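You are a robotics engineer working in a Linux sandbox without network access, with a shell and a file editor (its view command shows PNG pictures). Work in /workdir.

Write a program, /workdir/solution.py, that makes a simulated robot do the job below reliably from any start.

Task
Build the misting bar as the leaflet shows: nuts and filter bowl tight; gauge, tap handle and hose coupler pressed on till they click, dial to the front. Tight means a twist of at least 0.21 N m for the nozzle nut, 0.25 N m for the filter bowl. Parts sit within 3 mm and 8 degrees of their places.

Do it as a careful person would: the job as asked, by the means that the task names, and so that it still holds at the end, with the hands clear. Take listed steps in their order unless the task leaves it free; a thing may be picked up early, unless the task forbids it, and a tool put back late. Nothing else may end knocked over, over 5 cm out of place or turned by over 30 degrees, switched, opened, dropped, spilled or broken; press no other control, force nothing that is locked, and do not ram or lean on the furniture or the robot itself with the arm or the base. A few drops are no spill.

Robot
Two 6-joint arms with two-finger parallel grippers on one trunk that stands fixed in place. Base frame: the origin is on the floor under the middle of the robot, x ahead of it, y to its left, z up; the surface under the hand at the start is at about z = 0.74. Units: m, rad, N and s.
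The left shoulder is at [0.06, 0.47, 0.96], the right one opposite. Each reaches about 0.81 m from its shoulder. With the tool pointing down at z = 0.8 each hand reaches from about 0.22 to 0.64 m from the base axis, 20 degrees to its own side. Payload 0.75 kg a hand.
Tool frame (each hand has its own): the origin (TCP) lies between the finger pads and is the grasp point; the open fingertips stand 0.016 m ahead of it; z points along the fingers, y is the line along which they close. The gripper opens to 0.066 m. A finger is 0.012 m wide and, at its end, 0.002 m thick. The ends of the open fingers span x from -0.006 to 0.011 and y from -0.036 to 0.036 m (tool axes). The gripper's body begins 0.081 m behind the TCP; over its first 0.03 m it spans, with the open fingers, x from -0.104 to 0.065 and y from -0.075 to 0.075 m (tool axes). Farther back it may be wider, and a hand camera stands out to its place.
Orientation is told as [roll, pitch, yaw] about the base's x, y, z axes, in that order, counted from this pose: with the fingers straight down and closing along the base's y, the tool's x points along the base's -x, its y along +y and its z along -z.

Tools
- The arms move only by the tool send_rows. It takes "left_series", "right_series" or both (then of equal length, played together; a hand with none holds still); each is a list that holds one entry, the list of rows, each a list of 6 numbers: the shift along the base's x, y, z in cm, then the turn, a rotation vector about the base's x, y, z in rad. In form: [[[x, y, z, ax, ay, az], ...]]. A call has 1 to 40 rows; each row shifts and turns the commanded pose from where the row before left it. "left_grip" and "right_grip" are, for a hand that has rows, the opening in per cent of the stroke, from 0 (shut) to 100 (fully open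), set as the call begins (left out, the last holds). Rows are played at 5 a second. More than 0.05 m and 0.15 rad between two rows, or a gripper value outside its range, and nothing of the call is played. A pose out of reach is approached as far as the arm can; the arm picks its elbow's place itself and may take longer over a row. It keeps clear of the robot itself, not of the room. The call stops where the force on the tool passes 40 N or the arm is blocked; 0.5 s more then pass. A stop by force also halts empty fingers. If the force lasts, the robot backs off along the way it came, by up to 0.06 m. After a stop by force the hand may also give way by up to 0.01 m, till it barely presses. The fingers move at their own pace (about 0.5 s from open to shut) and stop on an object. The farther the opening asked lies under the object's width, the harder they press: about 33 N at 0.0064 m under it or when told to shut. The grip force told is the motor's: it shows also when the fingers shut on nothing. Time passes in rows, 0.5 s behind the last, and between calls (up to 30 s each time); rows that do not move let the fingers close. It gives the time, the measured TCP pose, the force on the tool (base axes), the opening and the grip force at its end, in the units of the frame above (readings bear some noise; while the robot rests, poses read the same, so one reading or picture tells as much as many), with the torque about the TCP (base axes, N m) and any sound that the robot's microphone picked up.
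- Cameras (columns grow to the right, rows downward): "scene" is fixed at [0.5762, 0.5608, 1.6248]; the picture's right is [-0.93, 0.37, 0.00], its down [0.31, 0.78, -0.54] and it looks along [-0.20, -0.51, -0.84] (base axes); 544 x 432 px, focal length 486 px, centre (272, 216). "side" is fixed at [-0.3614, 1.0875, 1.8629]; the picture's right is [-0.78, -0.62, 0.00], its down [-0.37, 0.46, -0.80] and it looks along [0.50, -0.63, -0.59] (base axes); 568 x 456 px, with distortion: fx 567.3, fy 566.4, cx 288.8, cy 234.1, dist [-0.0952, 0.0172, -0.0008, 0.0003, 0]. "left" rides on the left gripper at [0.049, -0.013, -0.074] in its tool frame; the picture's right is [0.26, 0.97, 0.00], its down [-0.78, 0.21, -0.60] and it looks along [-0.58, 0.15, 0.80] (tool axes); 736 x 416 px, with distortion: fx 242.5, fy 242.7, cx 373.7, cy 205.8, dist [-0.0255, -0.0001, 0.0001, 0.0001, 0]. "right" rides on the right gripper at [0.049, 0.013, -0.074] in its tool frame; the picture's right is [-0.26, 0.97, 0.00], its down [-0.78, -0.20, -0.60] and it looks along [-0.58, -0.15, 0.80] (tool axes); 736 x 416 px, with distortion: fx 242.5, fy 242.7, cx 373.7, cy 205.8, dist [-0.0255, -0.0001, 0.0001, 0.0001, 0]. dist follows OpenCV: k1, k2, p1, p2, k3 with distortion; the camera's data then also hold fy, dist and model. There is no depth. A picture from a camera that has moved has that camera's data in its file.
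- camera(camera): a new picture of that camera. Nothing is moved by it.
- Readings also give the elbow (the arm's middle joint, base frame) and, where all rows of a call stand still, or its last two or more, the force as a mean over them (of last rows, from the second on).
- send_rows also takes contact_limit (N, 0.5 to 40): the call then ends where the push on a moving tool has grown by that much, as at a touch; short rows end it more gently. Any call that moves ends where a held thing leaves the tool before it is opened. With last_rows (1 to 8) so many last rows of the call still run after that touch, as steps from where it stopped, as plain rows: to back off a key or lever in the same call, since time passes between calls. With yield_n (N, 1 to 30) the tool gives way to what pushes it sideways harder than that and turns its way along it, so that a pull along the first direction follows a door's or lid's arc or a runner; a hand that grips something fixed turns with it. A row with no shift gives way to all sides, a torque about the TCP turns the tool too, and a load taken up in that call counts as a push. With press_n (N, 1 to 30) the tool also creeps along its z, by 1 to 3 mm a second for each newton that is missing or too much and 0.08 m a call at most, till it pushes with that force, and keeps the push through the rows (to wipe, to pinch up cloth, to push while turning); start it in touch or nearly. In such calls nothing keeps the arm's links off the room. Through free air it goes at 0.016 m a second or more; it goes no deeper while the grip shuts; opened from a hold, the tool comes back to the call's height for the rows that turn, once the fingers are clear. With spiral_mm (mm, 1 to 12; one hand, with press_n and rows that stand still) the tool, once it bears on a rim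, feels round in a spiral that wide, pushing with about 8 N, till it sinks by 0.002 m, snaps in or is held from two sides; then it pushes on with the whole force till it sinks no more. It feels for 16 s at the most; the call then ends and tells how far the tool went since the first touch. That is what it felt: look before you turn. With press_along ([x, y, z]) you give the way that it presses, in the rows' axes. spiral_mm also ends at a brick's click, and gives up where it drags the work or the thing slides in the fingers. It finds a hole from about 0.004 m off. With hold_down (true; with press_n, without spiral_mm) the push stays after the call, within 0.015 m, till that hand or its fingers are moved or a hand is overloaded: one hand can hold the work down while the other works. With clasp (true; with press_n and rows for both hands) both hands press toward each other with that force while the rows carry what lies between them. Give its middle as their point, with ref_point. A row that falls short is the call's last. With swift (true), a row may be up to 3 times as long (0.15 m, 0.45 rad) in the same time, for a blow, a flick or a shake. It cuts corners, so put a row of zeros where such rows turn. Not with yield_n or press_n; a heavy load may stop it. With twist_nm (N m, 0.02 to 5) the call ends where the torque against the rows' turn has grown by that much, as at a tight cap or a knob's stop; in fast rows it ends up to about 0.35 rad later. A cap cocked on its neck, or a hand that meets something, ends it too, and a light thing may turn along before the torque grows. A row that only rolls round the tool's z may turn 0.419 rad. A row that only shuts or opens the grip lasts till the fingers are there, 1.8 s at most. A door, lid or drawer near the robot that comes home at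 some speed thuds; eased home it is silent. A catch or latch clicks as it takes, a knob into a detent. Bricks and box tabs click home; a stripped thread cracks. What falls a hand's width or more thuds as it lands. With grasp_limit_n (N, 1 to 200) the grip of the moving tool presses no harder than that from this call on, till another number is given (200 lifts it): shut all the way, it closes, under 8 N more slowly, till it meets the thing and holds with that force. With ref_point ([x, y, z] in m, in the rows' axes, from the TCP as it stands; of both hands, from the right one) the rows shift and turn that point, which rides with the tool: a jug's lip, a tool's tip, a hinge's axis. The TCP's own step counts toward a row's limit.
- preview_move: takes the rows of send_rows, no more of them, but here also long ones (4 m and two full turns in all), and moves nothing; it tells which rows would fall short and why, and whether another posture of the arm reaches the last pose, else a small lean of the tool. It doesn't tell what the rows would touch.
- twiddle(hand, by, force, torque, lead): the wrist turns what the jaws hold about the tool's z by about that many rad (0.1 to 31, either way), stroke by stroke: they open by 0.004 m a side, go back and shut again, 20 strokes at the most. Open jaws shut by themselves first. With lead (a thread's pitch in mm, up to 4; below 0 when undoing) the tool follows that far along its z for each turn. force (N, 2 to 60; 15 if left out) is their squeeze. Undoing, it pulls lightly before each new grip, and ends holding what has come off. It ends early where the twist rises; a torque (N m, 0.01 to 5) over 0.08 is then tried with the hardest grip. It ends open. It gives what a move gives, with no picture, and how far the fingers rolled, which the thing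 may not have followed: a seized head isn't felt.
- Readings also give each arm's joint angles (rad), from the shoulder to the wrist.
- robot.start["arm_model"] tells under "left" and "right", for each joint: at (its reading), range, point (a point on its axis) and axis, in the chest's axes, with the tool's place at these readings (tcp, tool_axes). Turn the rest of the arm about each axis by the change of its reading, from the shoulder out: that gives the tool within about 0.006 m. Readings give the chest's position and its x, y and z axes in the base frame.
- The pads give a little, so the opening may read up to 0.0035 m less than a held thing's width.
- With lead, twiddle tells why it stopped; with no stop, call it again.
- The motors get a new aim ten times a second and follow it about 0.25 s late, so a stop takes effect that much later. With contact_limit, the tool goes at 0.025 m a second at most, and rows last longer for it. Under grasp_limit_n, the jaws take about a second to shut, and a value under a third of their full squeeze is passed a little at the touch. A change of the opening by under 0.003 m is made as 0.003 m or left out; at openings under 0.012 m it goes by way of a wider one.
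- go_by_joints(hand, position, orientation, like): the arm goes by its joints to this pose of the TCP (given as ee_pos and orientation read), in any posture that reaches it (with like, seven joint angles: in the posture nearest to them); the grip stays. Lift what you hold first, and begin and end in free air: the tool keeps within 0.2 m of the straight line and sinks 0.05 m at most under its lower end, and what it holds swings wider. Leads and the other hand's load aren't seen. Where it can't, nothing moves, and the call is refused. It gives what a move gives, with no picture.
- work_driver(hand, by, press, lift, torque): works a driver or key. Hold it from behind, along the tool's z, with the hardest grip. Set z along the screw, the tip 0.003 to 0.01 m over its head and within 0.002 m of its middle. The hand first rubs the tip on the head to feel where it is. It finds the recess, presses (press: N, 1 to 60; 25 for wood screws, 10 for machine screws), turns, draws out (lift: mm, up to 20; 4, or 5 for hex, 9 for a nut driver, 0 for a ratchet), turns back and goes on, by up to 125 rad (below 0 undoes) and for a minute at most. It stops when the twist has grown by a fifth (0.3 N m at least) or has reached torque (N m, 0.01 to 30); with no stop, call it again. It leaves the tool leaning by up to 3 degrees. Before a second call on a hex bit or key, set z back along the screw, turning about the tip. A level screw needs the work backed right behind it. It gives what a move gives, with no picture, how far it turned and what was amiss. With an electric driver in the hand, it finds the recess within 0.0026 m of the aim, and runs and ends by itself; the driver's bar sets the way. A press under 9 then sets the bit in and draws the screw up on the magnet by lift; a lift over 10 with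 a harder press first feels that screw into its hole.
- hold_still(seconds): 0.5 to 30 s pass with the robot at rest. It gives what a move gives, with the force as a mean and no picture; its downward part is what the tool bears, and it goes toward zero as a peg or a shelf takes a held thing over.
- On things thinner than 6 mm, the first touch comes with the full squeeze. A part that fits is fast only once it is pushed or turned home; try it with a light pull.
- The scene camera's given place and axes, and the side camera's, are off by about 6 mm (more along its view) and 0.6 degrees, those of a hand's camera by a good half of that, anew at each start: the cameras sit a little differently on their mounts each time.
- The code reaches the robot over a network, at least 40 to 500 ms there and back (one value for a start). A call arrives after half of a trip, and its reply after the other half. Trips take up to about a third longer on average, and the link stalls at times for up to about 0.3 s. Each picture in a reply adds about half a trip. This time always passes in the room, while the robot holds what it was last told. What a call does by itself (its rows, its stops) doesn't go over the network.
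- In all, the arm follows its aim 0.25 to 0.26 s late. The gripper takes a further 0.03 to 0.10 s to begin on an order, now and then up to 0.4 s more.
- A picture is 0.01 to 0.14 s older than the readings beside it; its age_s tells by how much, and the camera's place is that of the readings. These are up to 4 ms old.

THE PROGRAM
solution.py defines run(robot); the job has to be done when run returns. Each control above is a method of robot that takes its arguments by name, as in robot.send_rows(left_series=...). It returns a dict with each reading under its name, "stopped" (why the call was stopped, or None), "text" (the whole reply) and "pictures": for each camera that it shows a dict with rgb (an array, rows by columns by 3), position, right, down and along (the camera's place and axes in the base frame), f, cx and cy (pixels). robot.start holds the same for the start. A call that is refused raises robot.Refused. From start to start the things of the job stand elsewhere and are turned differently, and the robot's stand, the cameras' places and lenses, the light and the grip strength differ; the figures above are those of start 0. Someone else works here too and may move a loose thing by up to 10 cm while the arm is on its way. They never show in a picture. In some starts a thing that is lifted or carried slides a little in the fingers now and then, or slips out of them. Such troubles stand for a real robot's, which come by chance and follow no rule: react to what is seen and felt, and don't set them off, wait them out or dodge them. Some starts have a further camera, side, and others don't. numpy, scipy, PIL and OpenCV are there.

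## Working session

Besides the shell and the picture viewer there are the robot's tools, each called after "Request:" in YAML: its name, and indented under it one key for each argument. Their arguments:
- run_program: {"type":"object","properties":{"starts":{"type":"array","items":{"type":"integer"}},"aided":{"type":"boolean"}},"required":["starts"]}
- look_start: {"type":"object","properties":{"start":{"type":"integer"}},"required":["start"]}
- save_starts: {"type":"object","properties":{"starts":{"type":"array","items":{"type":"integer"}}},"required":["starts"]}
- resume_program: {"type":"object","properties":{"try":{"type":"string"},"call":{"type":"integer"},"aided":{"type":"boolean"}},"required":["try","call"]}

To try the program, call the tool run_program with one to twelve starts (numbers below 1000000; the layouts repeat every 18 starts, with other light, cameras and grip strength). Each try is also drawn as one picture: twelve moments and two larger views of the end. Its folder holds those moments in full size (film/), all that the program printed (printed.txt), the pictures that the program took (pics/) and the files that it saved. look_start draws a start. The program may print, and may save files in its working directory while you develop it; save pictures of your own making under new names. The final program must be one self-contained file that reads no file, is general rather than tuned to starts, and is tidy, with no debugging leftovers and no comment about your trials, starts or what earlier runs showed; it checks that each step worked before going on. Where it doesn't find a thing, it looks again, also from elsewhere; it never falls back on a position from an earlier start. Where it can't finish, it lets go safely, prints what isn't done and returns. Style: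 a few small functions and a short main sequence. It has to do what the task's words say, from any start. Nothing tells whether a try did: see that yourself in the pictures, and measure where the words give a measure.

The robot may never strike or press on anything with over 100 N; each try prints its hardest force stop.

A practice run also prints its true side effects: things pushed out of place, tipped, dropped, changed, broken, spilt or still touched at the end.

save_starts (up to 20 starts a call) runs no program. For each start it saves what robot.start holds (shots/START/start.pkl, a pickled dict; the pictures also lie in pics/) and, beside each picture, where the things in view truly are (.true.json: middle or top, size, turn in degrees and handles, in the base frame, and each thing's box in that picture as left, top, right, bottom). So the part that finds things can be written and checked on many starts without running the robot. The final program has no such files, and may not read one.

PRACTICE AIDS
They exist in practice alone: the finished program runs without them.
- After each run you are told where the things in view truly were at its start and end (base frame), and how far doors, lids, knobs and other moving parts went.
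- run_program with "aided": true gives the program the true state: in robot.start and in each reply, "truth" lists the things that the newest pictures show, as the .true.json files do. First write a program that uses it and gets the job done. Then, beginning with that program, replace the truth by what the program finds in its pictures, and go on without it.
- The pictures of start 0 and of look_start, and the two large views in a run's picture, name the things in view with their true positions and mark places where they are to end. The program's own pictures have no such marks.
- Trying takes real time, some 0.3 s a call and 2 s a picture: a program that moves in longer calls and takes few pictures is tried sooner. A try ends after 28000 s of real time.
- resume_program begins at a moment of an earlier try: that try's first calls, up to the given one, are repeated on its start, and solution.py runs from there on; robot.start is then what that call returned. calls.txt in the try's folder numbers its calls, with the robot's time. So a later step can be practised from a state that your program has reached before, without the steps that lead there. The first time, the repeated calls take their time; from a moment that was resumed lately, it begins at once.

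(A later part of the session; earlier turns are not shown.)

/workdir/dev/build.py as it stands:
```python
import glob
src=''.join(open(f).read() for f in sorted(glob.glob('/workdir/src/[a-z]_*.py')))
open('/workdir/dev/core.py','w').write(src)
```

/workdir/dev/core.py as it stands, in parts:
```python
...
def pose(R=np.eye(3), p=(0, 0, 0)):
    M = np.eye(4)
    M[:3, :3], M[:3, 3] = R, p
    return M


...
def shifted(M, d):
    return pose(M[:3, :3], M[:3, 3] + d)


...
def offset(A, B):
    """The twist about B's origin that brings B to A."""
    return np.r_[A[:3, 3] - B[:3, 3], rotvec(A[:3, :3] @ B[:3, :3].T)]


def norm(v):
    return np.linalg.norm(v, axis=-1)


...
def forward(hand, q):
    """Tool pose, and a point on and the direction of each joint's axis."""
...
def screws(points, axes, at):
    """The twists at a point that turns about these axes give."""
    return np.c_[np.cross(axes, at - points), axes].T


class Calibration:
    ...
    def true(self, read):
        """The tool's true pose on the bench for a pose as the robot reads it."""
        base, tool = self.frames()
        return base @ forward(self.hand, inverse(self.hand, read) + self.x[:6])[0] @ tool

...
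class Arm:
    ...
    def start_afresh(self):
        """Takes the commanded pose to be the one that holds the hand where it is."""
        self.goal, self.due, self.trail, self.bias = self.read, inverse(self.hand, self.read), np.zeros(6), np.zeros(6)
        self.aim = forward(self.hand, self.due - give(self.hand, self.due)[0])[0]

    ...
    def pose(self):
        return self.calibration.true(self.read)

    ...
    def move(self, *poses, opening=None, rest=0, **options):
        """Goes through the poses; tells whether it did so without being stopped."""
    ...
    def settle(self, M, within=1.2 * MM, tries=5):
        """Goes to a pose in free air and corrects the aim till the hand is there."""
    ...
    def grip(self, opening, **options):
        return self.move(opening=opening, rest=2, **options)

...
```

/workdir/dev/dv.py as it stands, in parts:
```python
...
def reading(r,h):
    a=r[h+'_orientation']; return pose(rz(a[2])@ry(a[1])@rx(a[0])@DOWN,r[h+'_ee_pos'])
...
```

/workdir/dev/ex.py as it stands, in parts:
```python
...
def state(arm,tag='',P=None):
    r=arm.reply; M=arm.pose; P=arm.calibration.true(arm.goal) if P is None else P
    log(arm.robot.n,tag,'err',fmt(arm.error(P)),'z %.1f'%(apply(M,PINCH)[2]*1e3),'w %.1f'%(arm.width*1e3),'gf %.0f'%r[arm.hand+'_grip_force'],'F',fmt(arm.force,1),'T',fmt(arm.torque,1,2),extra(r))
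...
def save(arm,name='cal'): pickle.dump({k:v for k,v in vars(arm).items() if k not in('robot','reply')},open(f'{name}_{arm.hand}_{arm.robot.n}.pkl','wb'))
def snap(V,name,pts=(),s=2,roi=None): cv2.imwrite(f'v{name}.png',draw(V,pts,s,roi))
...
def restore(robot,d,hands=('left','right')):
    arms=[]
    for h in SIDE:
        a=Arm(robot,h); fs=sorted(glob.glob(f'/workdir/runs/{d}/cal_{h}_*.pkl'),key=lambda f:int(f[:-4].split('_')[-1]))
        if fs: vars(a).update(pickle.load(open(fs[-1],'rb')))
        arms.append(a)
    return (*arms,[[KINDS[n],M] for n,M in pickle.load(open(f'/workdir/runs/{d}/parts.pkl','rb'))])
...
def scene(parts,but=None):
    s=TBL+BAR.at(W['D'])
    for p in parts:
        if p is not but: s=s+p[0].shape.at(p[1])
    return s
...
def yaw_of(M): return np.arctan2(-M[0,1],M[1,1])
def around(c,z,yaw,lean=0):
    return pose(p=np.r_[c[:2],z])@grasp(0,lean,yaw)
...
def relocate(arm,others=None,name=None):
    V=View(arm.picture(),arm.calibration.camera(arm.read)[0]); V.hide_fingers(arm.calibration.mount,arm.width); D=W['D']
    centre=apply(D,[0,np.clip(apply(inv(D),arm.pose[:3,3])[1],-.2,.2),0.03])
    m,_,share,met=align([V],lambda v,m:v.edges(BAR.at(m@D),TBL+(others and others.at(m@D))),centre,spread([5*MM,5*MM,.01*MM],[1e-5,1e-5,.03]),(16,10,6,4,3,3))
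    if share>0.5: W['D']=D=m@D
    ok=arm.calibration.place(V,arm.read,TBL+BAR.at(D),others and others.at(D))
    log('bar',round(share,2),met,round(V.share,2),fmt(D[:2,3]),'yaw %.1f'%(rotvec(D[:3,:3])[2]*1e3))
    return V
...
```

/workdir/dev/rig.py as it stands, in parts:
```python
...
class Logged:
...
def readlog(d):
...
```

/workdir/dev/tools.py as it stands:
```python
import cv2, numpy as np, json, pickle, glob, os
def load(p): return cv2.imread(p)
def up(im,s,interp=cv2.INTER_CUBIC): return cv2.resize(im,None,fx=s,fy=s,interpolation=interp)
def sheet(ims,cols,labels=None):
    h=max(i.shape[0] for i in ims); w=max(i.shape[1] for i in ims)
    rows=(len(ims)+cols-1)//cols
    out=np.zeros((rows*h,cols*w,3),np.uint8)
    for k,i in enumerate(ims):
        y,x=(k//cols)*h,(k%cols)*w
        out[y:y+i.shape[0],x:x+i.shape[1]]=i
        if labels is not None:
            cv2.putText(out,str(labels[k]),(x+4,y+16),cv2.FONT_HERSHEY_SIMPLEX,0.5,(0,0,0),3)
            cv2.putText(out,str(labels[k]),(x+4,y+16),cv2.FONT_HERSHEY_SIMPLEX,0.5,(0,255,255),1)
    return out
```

View /workdir/runs/019_start4/film.png

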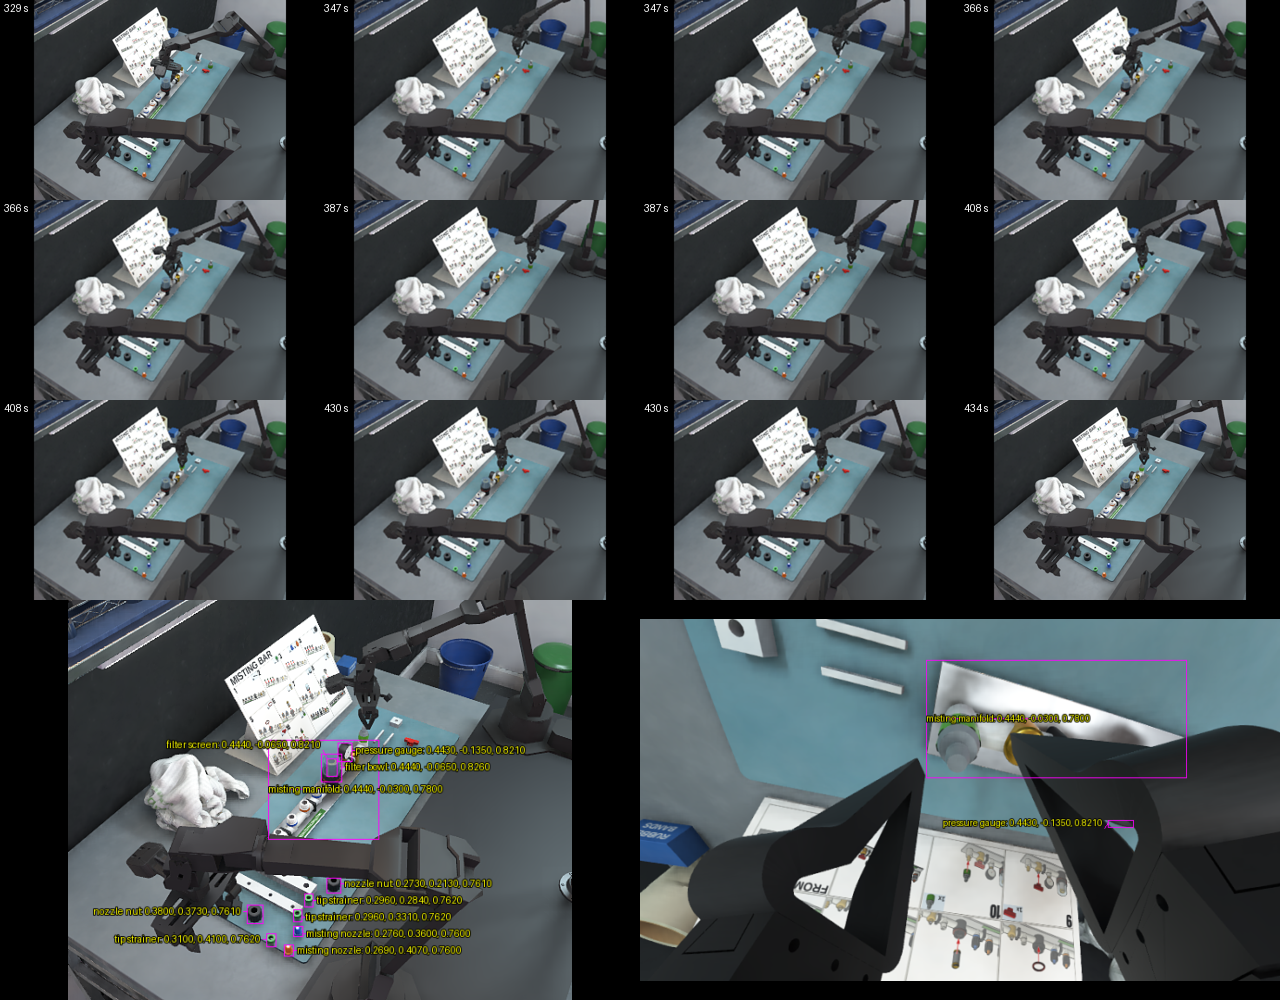

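```bash
cd /workdir && python - <<'E'
import json,glob,collections
c=collections.Counter()
for f in glob.glob('/workdir/shots/*/**/*.true.json',recursive=True):
    d=json.load(open(f))
    for t in (d if isinstance(d,list) else d.get('things',d)): c[t['name']]+=1
print(c)
E
python - <<'E'
import sys; sys.path.insert(0,'/workdir/dev')
from dv import *
Lg=readlog('/workdir/runs/019_start4')
for i in (27,68,69,74): print(i,Lg[i][2]['text'],'\n', [k for k in Lg[i][2]])
E
ls tmp pics | head -80
```

```text
Counter({'tip strainer': 288, 'misting nozzle': 288, 'nozzle nut': 288, 'misting manifold': 72, 'sealing ring': 72, 'filter screen': 72, 'filter bowl': 72})
27 clock: 369.6
left_ee_pos: [0.2983, 0.571, 1.047]
left_orientation: [0.001, -0.005, -0.001]
left_contact_force: [0.2, -0.4, -0.7]
left_mean force: [0.13, 0.11, -0.12]
left_ft_torque: [0.02, 0.01, -0.02]
left_grip_width: 0.066
left_grip_force: 0.0
left_joint angles: [-0.401, -0.333, 0.0, 1.958, 0.0, 1.511, -0.403]
left_elbow: [0.0208, 0.4542, 1.2633]
right_ee_pos: [0.4461, -0.1396, 0.8438]
right_orientation: [-0.005, 0.021, -0.085]
right_contact_force: [-8.9, -10.9, 12.9]
right_mean force: [-8.14, -10.01, 13.46]
right_ft_torque: [-0.58, 0.0, 0.01]
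right_grip_width: 0.0403
right_grip_force: 31.3
right_joint angles: [0.703, 0.675, 0.0, 1.281, 0.012, 1.204, 0.784]
right_elbow: [0.239, -0.318, 1.1569]
right joints allow a turn about the tool's z of: [2.269, -3.84]
chest position: [-0.0004, -0.0001, 0.9601]
chest axes: [[1.0, 0.0, 0.0004], [0.0, 1.0, 0.0001], [-0.0004, -0.0001, 1.0]]
heard: snap 
 ['stopped', 'text', 'clock', 'left_ee_pos', 'left_orientation', 'left_contact_force', 'left_mean force', 'left_ft_torque', 'left_grip_width', 'left_grip_force', 'left_joint angles', 'left_elbow', 'right_ee_pos', 'right_orientation', 'right_contact_force', 'right_mean force', 'right_ft_torque', 'right_grip_width', 'right_grip_force', 'right_joint angles', 'right_elbow', "right joints allow a turn about the tool's z of", 'chest position', 'chest axes', 'heard', 'pictures']
68 clock: 422.3
left_ee_pos: [0.2983, 0.571, 1.047]
left_orientation: [0.001, -0.005, -0.001]
left_contact_force: [0.3, 0.7, 0.4]
left_mean force: [-0.13, 0.11, -0.01]
left_ft_torque: [0.0, 0.0, -0.01]
left_grip_width: 0.066
left_grip_force: 0.0
left_joint angles: [-0.401, -0.333, 0.0, 1.958, 0.0, 1.511, -0.403]
left_elbow: [0.0208, 0.4542, 1.2633]
right_ee_pos: [0.4468, -0.2449, 0.8201]
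right_orientation: [0.028, 0.009, 0.428]
right_contact_force: [0.3, -1.1, 10.7]
right_mean force: [0.07, -0.83, 8.68]
right_ft_torque: [-0.14, 0.18, -0.04]
right_grip_width: 0.0264
right_grip_force: 31.2
right_joint angles: [0.515, 0.525, 0.0, 1.649, 0.033, 0.976, 0.068]
right_elbow: [0.236, -0.371, 1.1899]
right joints allow a turn about the tool's z of: [2.967, -3.142]
chest position: [-0.0, 0.0001, 0.9599]
chest axes: [[1.0, 0.0, 0.0002], [0.0, 1.0, 0.0], [-0.0002, 0.0, 1.0]] 
 ['stopped', 'text', 'clock', 'left_ee_pos', 'left_orientation', 'left_contact_force', 'left_mean force', 'left_ft_torque', 'left_grip_width', 'left_grip_force', 'left_joint angles', 'left_elbow', 'right_ee_pos', 'right_orientation', 'right_contact_force', 'right_mean force', 'right_ft_torque', 'right_grip_width', 'right_grip_force', 'right_joint angles', 'right_elbow', "right joints allow a turn about the tool's z of", 'chest position', 'chest axes', 'pictures']
69 clock: 423.6
left_ee_pos: [0.2983, 0.571, 1.047]
left_orientation: [0.001, -0.005, -0.001]
left_contact_force: [0.8, 0.0, 0.7]
left_mean force: [-0.33, 0.02, 0.35]
left_ft_torque: [0.03, -0.03, 0.01]
left_grip_width: 0.066
left_grip_force: 0.1
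left_joint angles: [-0.401, -0.333, 0.0, 1.958, 0.0, 1.511, -0.403]
left_elbow: [0.0208, 0.4542, 1.2633]
right_ee_pos: [0.4472, -0.2448, 0.8199]
right_orientation: [0.026, 0.007, 0.426]
right_contact_force: [-1.5, -1.7, 13.7]
right_mean force: [-0.89, -1.4, 13.6]
right_ft_torque: [-0.11, 0.09, 0.0]
right_grip_width: 0.0264
right_grip_force: 30.8
right_joint angles: [0.515, 0.525, 0.0, 1.649, 0.033, 0.974, 0.07]
right_elbow: [0.236, -0.371, 1.1899]
right joints allow a turn about the tool's z of: [2.967, -3.142]
chest position: [-0.0001, 0.0002, 0.9599]
chest axes: [[1.0, 0.0, 0.0002], [0.0, 1.0, -0.0001], [-0.0002, 0.0001, 1.0]] 
 ['stopped', 'text', 'clock', 'left_ee_pos', 'left_orientation', 'left_contact_force', 'left_mean force', 'left_ft_torque', 'left_grip_width', 'left_grip_force', 'left_joint angles', 'left_elbow', 'right_ee_pos', 'right_orientation', 'right_contact_force', 'right_mean force', 'right_ft_torque', 'right_grip_width', 'right_grip_force', 'right_joint angles', 'right_elbow', "right joints allow a turn about the tool's z of", 'chest position', 'chest axes', 'pictures']
74 clock: 429.9
left_ee_pos: [0.2983, 0.571, 1.047]
left_orientation: [0.001, -0.005, -0.001]
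left_contact_force: [0.1, 0.8, 0.0]
left_mean force: [0.18, -0.04, 0.0]
left_ft_torque: [-0.01, -0.02, -0.02]
left_grip_width: 0.066
left_grip_force: 0.1
left_joint angles: [-0.401, -0.333, 0.0, 1.958, 0.0, 1.511, -0.403]
left_elbow: [0.0208, 0.4542, 1.2633]
right_ee_pos: [0.4476, -0.2448, 0.8196]
right_orientation: [0.03, -0.002, 0.424]
right_contact_force: [-3.2, -2.9, 22.1]
right_mean force: [-3.02, -2.95, 21.8]
right_ft_torque: [-0.11, 0.22, 0.02]
right_grip_width: 0.0264
right_grip_force: 31.4
right_joint angles: [0.513, 0.522, 0.0, 1.658, 0.035, 0.96, 0.068]
right_elbow: [0.235, -0.3712, 1.1911]
right joints allow a turn about the tool's z of: [2.967, -3.142]
chest position: [-0.0003, 0.0002, 0.9599]
chest axes: [[1.0, 0.0, 0.0004], [0.0, 1.0, -0.0001], [-0.0004, 0.0001, 1.0]] 
 ['stopped', 'text', 'clock', 'left_ee_pos', 'left_orientation', 'left_contact_force', 'left_mean force', 'left_ft_torque', 'left_grip_width', 'left_grip_force', 'left_joint angles', 'left_elbow', 'right_ee_pos', 'right_orientation', 'right_contact_force', 'right_mean force', 'right_ft_torque', 'right_grip_width', 'right_grip_force', 'right_joint angles', 'right_elbow', "right joints allow a turn about the tool's z of", 'chest position', 'chest axes', 'pictures']
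pics:

tmp:
a.png
b.png
ba1.pkl
ba2.pkl
ba3.pkl
c1.py
f1.pkl
f1.py
f2.py
f3.py
f4.py
f5.py
j1.py
j2.py
j3.py
k1.pkl
k1.py
kd.pkl
l.py
l1.py
p1.pkl
p1.py
p2.pkl
p2.py
s.py
t1.py
t2.py
t3.py
t4.py
t5.py
t6.py
v.py
```

```bash
cd /workdir && cat > solution.py <<'E'
import sys; sys.path.insert(0,'/workdir/dev')
from ex import *
def run(robot):
    robot=Logged(robot); L,R,parts=restore(robot,'019_start4'); W['D']=pose(rz(-0.0081),[-0.0014,0,0])
    V=relocate(R)
    p=[p for p in parts if p[0] is COUPLER][0]; sc=scene(parts,p)
    goal=W['D']@pose(p=np.array([0,SPIGOT_Y,45.5])*MM)
    P=around(goal[:3,3],0.0455+0.014,yaw_of(R.pose))
    R.settle(shifted(P,UP*0.015)); V=relocate(R); snap(V,'a',s=3); R.settle(P,tries=2); R.grip(0); state(R,'grip')
    for h in (2,4,6,9):
        R.move(shifted(P,UP*h*MM),rest=2); state(R,'pull %d'%h)
    snap(relocate(R),'b',s=3)
    for h in (4,0,-3):
        R.move(shifted(P,UP*h*MM),rest=2); state(R,'down %d'%h)
    for f in (10,16,22,26,30,30):
        R.move(rest=8,press_n=f); state(R,'press %d'%f)
    R.start_afresh()
    snap(relocate(R),'c',s=3)
    for h in (2,4,6,9):
        R.move(shifted(P,UP*h*MM),rest=2); state(R,'pull %d'%h)
    snap(relocate(R),'d',s=3)
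E
cat runs/019_start4/calls.txt | tail -3
```

```text
228 432.1 s send_rows
229 433.6 s send_rows
230 433.8 s camera
```

Request:
resume_program:
  try: "019_start4"
  call: 230

```text
start 4: the program ran to its end; ended at 473 s after 30 calls; force stops 0; side effects: mist coupler is still touched; picture: runs/020_start4/film.png
truly, at the start (base frame, m): misting manifold middle [0.445, -0.03, 0.78], turned -90.0 degrees; tip strainer middle [0.31, 0.409, 0.762], turned 147.0 degrees; misting nozzle middle [0.269, 0.406, 0.76], turned 122.0 degrees; tip strainer middle [0.296, 0.283, 0.762], turned -10.0 degrees; misting nozzle middle [0.276, 0.359, 0.76], turned 93.0 degrees; tip strainer middle [0.296, 0.33, 0.762], turned -10.0 degrees; misting nozzle middle [0.535, 0.313, 0.76], turned -36.0 degrees; tip strainer middle [0.329, 0.223, 0.762], turned 79.0 degrees; misting nozzle middle [0.536, 0.203, 0.76], turned -18.0 degrees; sealing ring middle [0.415, -0.33, 0.759], turned -90.0 degrees; filter screen middle [0.454, -0.396, 0.775], turned -80.0 degrees; nozzle nut middle [0.273, 0.212, 0.761], turned 58.0 degrees; nozzle nut middle [0.38, 0.372, 0.761], turned -90.0 degrees; nozzle nut middle [0.44, 0.372, 0.761], turned -90.0 degrees; nozzle nut middle [0.5, 0.372, 0.761], turned -90.0 degrees; filter bowl middle [0.318, -0.261, 0.776], turned -177.0 degrees
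truly, at the end (base frame, m): misting manifold middle [0.441, -0.03, 0.78], turned -91.0 degrees; tip strainer middle [0.31, 0.41, 0.762], turned 147.0 degrees; misting nozzle middle [0.269, 0.407, 0.76], turned 122.0 degrees; tip strainer middle [0.297, 0.284, 0.762], turned -10.0 degrees; misting nozzle middle [0.277, 0.36, 0.76], turned 93.0 degrees; tip strainer middle [0.297, 0.331, 0.762], turned -10.0 degrees; misting nozzle middle [0.536, 0.314, 0.76], turned -36.0 degrees; tip strainer middle [0.33, 0.224, 0.762], turned 79.0 degrees; misting nozzle middle [0.537, 0.204, 0.76], turned -18.0 degrees; sealing ring middle [0.441, -0.065, 0.796], turned -31.0 degrees; filter screen middle [0.441, -0.065, 0.821], turned -6.0 degrees; nozzle nut middle [0.274, 0.213, 0.761], turned 58.0 degrees; nozzle nut middle [0.381, 0.373, 0.761], turned -90.0 degrees; nozzle nut middle [0.441, 0.373, 0.761], turned -90.0 degrees; nozzle nut middle [0.501, 0.373, 0.761], turned -90.0 degrees; filter bowl middle [0.441, -0.065, 0.826], turned -142.0 degrees
```

```bash
cd /workdir && cat runs/020_start4/notes.txt | cut -c1-260; python - <<'E'
import sys; sys.path.insert(0,'/workdir/dev')
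from tools import *
ims=[load(f'/workdir/runs/020_start4/v{n}.png') for n in 'abcd']
cv2.imwrite('/workdir/tmp/a.png',sheet([i[350:900,750:1400] for i in ims],2,'abcd'))
E
```

```text
bar 0.56 110 0.76 [-1.8 0.2] yaw -4.1
bar 0.49 95 0.7 [-1.8 0.2] yaw -4.1
10 grip err [-0.1 0.5 -0.6 -1.1 1.8 3.7] z 60.1 w 26.4 gf 31 F [0.4 0.0 3.7] T [-0.02 0.05 0.01] 
11 pull 2 err [-0.0 0.5 1.3 1.1 -2.7 3.9] z 60.2 w 26.4 gf 31 F [-2.2 -1.3 1.8] T [-0.02 0.04 0.03] 
12 pull 4 err [-0.8 -0.0 1.5 -1.0 1.8 1.9] z 62.0 w 26.4 gf 31 F [1.0 0.9 -1.9] T [0.03 -0.01 -0.04] 
13 pull 6 err [-0.0 0.3 2.3 0.8 -1.7 2.1] z 63.2 w 26.4 gf 32 F [0.8 0.3 -2.3] T [0.07 -0.08 0.00] 
14 pull 9 err [0.3 0.4 3.5 1.3 -2.6 2.2] z 65.0 w 26.4 gf 31 F [0.4 -0.1 -2.5] T [0.02 -0.05 0.02] 
bar 0.46 90 0.65 [-1.8 0.2] yaw -4.1
16 down 4 err [0.4 0.3 3.6 3.8 -3.6 1.9] z 59.9 w 26.4 gf 31 F [-0.7 -0.7 1.6] T [0.01 0.03 -0.04] 
17 down 0 err [-0.3 0.1 -0.5 0.8 -1.8 1.9] z 60.0 w 26.4 gf 31 F [-1.2 -1.1 7.5] T [-0.08 0.15 0.00] 
18 down -3 err [-0.4 0.1 -3.4 -0.1 -0.0 1.8] z 59.9 w 26.4 gf 31 F [-4.3 -3.2 13.1] T [-0.09 0.18 0.02] 
19 press 10 err [-0.4 0.1 -3.5 -0.1 -0.0 1.8] z 60.0 w 26.4 gf 31 F [-3.9 -2.5 11.6] T [0.04 -0.03 0.00] 
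20 press 16 err [-0.6 0.1 -3.3 -0.6 0.9 1.8] z 59.8 w 26.4 gf 31 F [-5.5 -3.3 16.9] T [-0.02 0.05 0.03] 
21 press 22 err [-1.1 0.0 -2.8 -1.4 2.6 -0.3] z 59.3 w 26.4 gf 31 F [-7.8 -4.6 21.6] T [-0.14 0.23 0.01] 
22 press 26 err [-1.6 -0.5 -0.8 -3.2 6.1 -3.5] z 57.3 w 26.4 gf 32 F [-10.7 -6.7 25.0] T [-0.16 0.24 0.03] heard: snap
23 press 30 err [-4.9 -2.2 7.7 -9.7 20.7 -3.4] z 48.8 w 26.2 gf 31 F [-9.4 -5.8 26.8] T [-0.14 0.39 0.06] 
24 press 30 err [-5.0 -2.3 7.7 -11.4 19.9 -3.4] z 48.8 w 26.2 gf 31 F [-8.4 -5.5 31.6] T [-0.09 0.45 0.11] 
bar 0.46 95 0.63 [-1.8 0.2] yaw -4.1
26 pull 2 err [-4.3 -2.2 12.4 -10.5 15.8 -3.3] z 49.1 w 26.2 gf 31 F [10.7 4.6 -0.8] T [-0.04 -0.32 0.02] 
27 pull 4 err [-2.0 -2.0 14.5 -7.5 7.3 -1.0] z 49.0 w 26.2 gf 31 F [8.7 5.1 -3.9] T [-0.11 -0.36 0.04] 
28 pull 6 err [-0.5 -2.0 16.4 -6.7 1.1 -0.9] z 49.1 w 26.2 gf 32 F [8.2 4.9 -4.8] T [-0.03 -0.35 0.02] 
29 pull 9 err [1.8 -1.7 19.5 -2.8 -7.0 -0.6] z 49.0 w 26.2 gf 31 F [7.9 4.7 -6.4] T [0.06 -0.32 -0.04] 
bar 0.43 86 0.48 [-1.8 0.2] yaw -4.1
```

View /workdir/tmp/a.png

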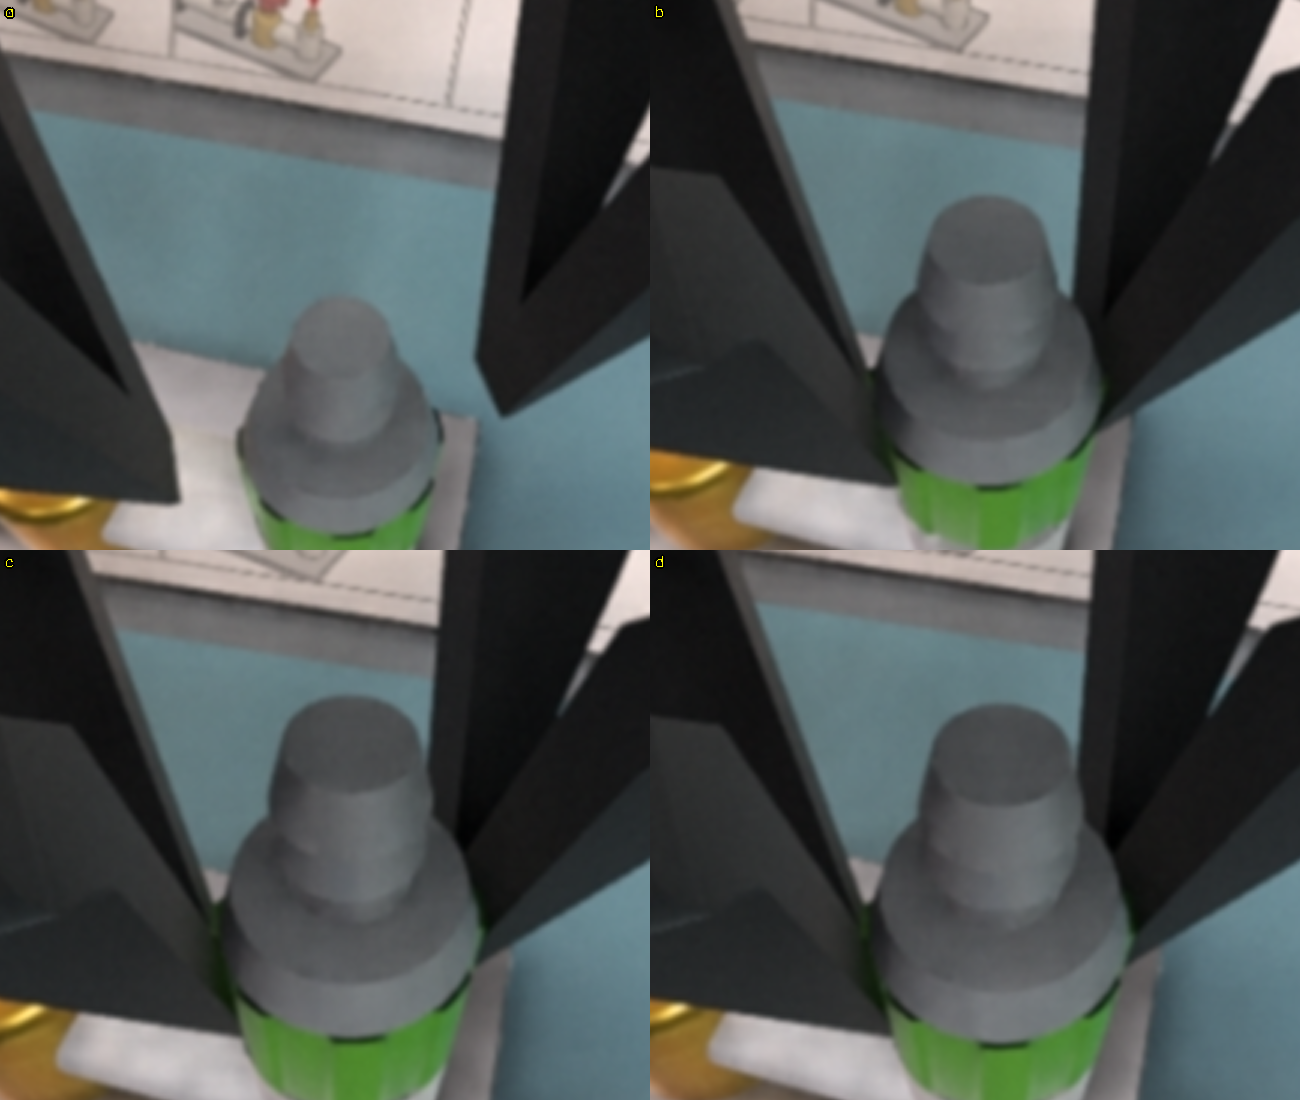

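```bash
cd /workdir && cat > tmp/s2.py <<'E'
import sys; sys.path.insert(0,'/workdir/dev')
from dv import *
D=[]
for d in sorted(glob.glob('/workdir/runs/0*_start4')):
    if not os.path.exists(d+'/log.pkl'): continue
    Lg=readlog(d); prev=None
    for n,kw,r in Lg:
        if n=='camera': continue
        if n=='send_rows' and prev is not None and not r['stopped'] and not prev['stopped'] and len(set(kw)-{'left_series','right_series'})==0:
            h='left' if 'left_series' in kw else 'right'
            rows=np.array(kw[h+'_series'][0]); s=rows.sum(0)*[.01,.01,.01,1,1,1]
            if norm(s[:3])<0.006 and norm(s[3:])<0.15 and 'measured one' not in r['text']+prev['text']:
                q0,q1=(np.delete(x[h+'_joint angles'],2) for x in (prev,r))
                M,pts,ax=forward(h,q1); J=screws(pts,ax,M[:3,3])
                def W(x): return np.r_[x.get(h+'_mean force',x[h+'_contact_force']),x[h+'_ft_torque']]
                if np.linalg.cond(J)<80 and (W(r)[2]>4 or abs(W(r)[5])>.1):
                    dq=np.linalg.solve(J,s-offset(reading(r,h),reading(prev,h)))
                    D.append(np.r_[dq,-J.T@(W(r)-W(prev)),s,W(r)-W(prev),offset(reading(r,h),reading(prev,h))])
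        prev=r
D=np.array(D); print(D.shape)
for j in range(6):
    a,b=D[:,j],D[:,6+j]; print(j,'K',(a@b)/(a@a),'corr',np.corrcoef(a,b)[0,1],'sd',a.std(),b.std())
np.save('/workdir/tmp/s2.npy',D)
E
python tmp/s2.py; cat runs/017_start4/notes.txt | cut -c1-150 | tail -32
```

```text
(57, 30)
0 K 49.1165036933378 corr 0.08097728498378726 sd 0.0011635191893889045 0.6365168385895392
1 K 260.02709788752605 corr 0.44777029735104584 sd 0.0032188259411476835 1.3776650282256784
2 K -17.067666471769613 corr -0.21805337105325664 sd 0.004087584136902602 0.7738180559314396
3 K 12.403886525475988 corr 0.14362526105915482 sd 0.0029310060480555915 0.22539598106392814
4 K 31.703183056766683 corr 0.48130594296008317 sd 0.005113213184168916 0.338033407850615
5 K 8.825757224299084 corr 0.9056272250423603 sd 0.011744101843526355 0.11445570763578959
bar 0.7 450 0.76 [-1.9 -0.3] yaw -6.1
fit 0.53 [0.1 -35.1 53.6]
45 grip err [0.3 0.4 -3.8 -4.6 2.8 0.9] z 97.9 w 44.7 gf 31 F [-1.3 -1.8 -2.4] T [0.01 0.26 0.03] 
46 press err [-0.4 0.2 -7.5 -0.9 0.7 1.1] z 97.6 w 44.7 gf 31 F [-9.6 -10.0 13.6] T [-0.11 0.05 0.01] 
47 turn 14.62 err [-0.7 0.2 -7.3 6.1 15.7 -11.2] z 96.6 w 44.4 gf 31 F [-5.2 -5.3 0.6] T [0.20 -0.18 0.05] 
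48 open err [-2.9 -1.8 -7.0 -2.9 20.1 -6.6] z 101.1 w 59.4 gf 0 F [-1.4 -1.2 -1.4] T [0.03 -0.06 0.00] 
49 back err [0.2 -0.3 0.3 2.7 -1.4 -1.0] z 93.8 w 59.4 gf 0 F [0.0 -0.4 -1.2] T [0.05 0.02 -0.07] 
bar 0.67 434 0.74 [-1.7 -0.5] yaw -7.8
fit 0.48 [0.1 -35.1 52.8]
52 grip err [0.4 -0.8 -1.1 2.9 -1.4 -3.0] z 94.3 w 45.1 gf 31 F [-1.9 -1.4 0.1] T [0.01 -0.02 -0.01] 
53 press err [0.1 -0.8 -4.9 -2.4 -0.9 -3.2] z 94.2 w 45.1 gf 30 F [-4.4 -3.6 12.9] T [0.03 -0.12 -0.03] 
54 turn 17.11 err [-1.1 0.4 -4.8 2.0 18.8 -7.6] z 93.3 w 45.1 gf 31 F [-2.8 -2.4 -1.9] T [0.21 -0.21 0.06] 
55 open err [-2.0 -0.4 -3.7 0.4 20.0 0.4] z 97.0 w 60.1 gf 0 F [-1.2 -0.6 -1.9] T [0.10 -0.02 -0.01] 
56 back err [-1.1 -0.7 1.8 -2.8 0.1 0.7] z 91.5 w 60.1 gf 0 F [3.9 3.2 -0.3] T [0.00 0.04 0.00] 
bar 0.67 435 0.73 [-1.6 -0.4] yaw -6.7
fit 0.52 [0.0 -35.1 51.9]
61 grip err [-0.2 1.4 2.2 5.6 -3.9 -1.3] z 90.2 w 45.1 gf 31 F [1.0 0.3 -0.3] T [-0.23 0.46 0.00] 
62 press err [-0.6 1.4 -1.7 5.6 -3.9 0.8] z 90.1 w 45.1 gf 31 F [-3.3 -4.2 0.4] T [0.04 -0.15 0.00] 
63 turn 18.84 err [0.0 0.0 0.0 -0.0 -0.0 0.0] z 89.4 w 45.1 gf 30 F [0.9 1.9 2.3] T [0.00 -0.01 -0.23] stopped in row 28 (right hand): the torque grew
64   step 18.96 err [1.0 -0.2 -3.9 2.6 2.3 -61.0] z 89.3 w 45.1 gf 31 F [-4.0 -4.9 1.1] T [0.08 0.02 0.34] 
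65   step 19.08 err [-1.3 -0.4 -4.0 -2.3 8.7 -49.2] z 89.4 w 44.0 gf 28 F [3.8 3.0 -0.1] T [-0.31 0.12 0.29] 
66 open err [-3.8 -1.6 -9.2 -10.0 17.2 -15.6] z 98.7 w 60.1 gf 0 F [0.7 0.3 -3.0] T [0.11 -0.03 0.00] 
67 back err [-1.1 -3.1 -15.8 -18.7 -17.2 -19.3] z 105.2 w 60.1 gf 0 F [-1.1 -2.3 -0.6] T [0.07 -0.06 0.02] 
bar 0.73 467 0.77 [-1.6 -0.6] yaw -8.4
fit 0.56 [0.2 -35.1 51.5]
71 grip err [0.2 -0.5 -0.7 -6.1 -5.3 -12.4] z 92.7 w 44.7 gf 31 F [5.2 5.3 0.3] T [-0.16 0.60 0.07] 
72 press err [-0.2 -0.5 -4.4 -11.0 -2.5 -11.6] z 92.4 w 44.7 gf 31 F [-0.3 -1.2 15.7] T [-0.13 0.16 0.08] 
73 turn 19.10 err [-0.0 -0.0 0.0 -0.0 0.0 0.0] z 92.5 w 44.7 gf 31 F [0.8 2.2 5.0] T [-0.14 -0.19 -0.22] stopped in row 3 (right hand): the torque gre
74   step 19.22 err [0.0 -0.6 -4.1 -0.1 7.5 -99.9] z 92.6 w 44.7 gf 31 F [-6.5 -7.9 0.2] T [-0.02 0.43 0.59] 
75 open err [-1.9 -2.7 -10.9 -11.5 19.1 -31.3] z 103.4 w 59.6 gf 0 F [1.0 0.5 -1.8] T [0.07 -0.05 -0.01] 
bar 0.74 472 0.79 [-1.6 -0.6] yaw -6.6
fit 0.51 [0.0 -35.1 51.6]
```

```bash
cd /workdir && cat > tmp/s3.py <<'E'
import sys,re; sys.path.insert(0,'/workdir/dev')
from dv import *
D=[]
for d in sorted(glob.glob('/workdir/runs/0*_start4')):
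    if not os.path.exists(d+'/notes.txt'): continue
    Lg=readlog(d)
    for l in open(d+'/notes.txt'):
        m=re.match(r'(\d+) (.*) err \[(.*?)\].* F \[(.*?)\] T \[(.*?)\]',l)
        if not m: continue
        n=int(m[1]); e,F,T=(np.array(m[k].split(),float) for k in (3,4,5)); e/=1e3
        if F[2]<9 or n>=len(Lg) or 'stopped' in l or 'press 2' in l or 'press 1' in l or 'press 3' in l: continue
        kw,r=Lg[n][1:]; h='left' if 'left_series' in kw else 'right'
        q=np.delete(r[h+'_joint angles'],2); M,pts,ax=forward(h,q); J=screws(pts,ax,M[:3,3])
        D.append(np.r_[np.linalg.solve(J,e),-J.T@np.r_[F,T],int(d.split('/')[-1][:3]),n,F])
D=np.array(D); print(D.shape)
for j in range(6):
    a,b=D[:,j],D[:,6+j]; print(j,'K',(a@b)/(a@a),(b@b)/(a@b),'corr',(a@b)/norm(a)/norm(b),'rms',a.std(),b.std())
for r in D[::2]: print(r[12:14],(r[:6]*1e3).round(0),r[6:12].round(2),r[14:])
E
python tmp/s3.py
```

```text
(24, 17)
0 K 340.42493136765546 682.8963611149592 corr 0.706046460213224 rms 0.0016585096269146444 0.6328823398655905
1 K 434.5931693515977 538.7313392676404 corr 0.8981633467936546 rms 0.008909011567033913 1.9385095192187993
2 K 165.38996297595642 656.0017731021013 corr 0.5021136968355489 rms 0.0036804119519718136 1.3332938774934364
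3 K 51.65647119923338 538.9169090217296 corr 0.3096003638293973 rms 0.003088917263083613 0.3937771649373841
4 K 146.96714110372955 171.64496784812 corr 0.9253256164607715 rms 0.006273117628196603 1.3815748246526454
5 K 7.571576738844229 12.069032811106677 corr 0.7920579003509769 rms 0.008314544879938452 0.0712399174343597
[16. 42.] [-0.  5. -0.  1. -4.  0.] [ 0.3   6.21  3.1  -0.08 -0.37 -0.03] [ 0.5 -0.2 11.7]
[17. 28.] [  0.  12.   9.   2. -17.  -2.] [ 0.28  9.06  1.23  0.05 -3.65 -0.03] [-11.6 -12.8  19.6]
[17. 46.] [  1.   8.  11.  -0. -18.  -1.] [-0.05  6.03  0.3  -0.01 -2.92  0.01] [ -9.6 -10.   13.6]
[17. 72.] [  3.   7.   1. -10.  -3.  16.] [ 0.26  8.43  4.11  0.   -0.44  0.07] [-0.3 -1.2 15.7]
[19. 26.] [  3.   3.   3.   3. -10.  -2.] [ 1.19  3.77 -0.36  0.72 -2.24  0.01] [-5.1 -7.5 10.3]
[19. 28.] [  3.   5.   9.   2. -19.  -1.] [ 1.14  6.08 -0.01  0.83 -3.06  0.04] [-7.6 -9.6 15.9]
[19. 30.] [  3.  12.  10.   1. -22.  -1.] [ 1.4   8.8   0.44  0.92 -3.89  0.1 ] [-10.3 -12.7  22.2]
[19. 32.] [  1.  21.   5.   0. -17.  -1.] [ 1.56  9.74  1.41  0.92 -3.4   0.07] [ -8.9 -11.9  23.4]
[19. 34.] [  0.  27.   8.   2. -24.  -3.] [ 1.54 11.66  1.67  0.8  -4.01  0.07] [-11.3 -13.9  27.9]
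[19. 70.] [  0.  13.   6.   2. -14.  -2.] [ 0.19  5.65  2.38  0.06 -0.67 -0.02] [-1.6 -1.4 13.8]
[19. 72.] [  0.  24.   1.   2. -11.  -4.] [ 0.65  8.25  3.41  0.19 -0.95  0.01] [-2.2 -3.  20.1]
[19. 74.] [  2.  32.   4.  -2. -21.   0.] [ 0.47  8.94  3.61  0.1  -1.05  0.01] [-3.  -3.  21.8]
```

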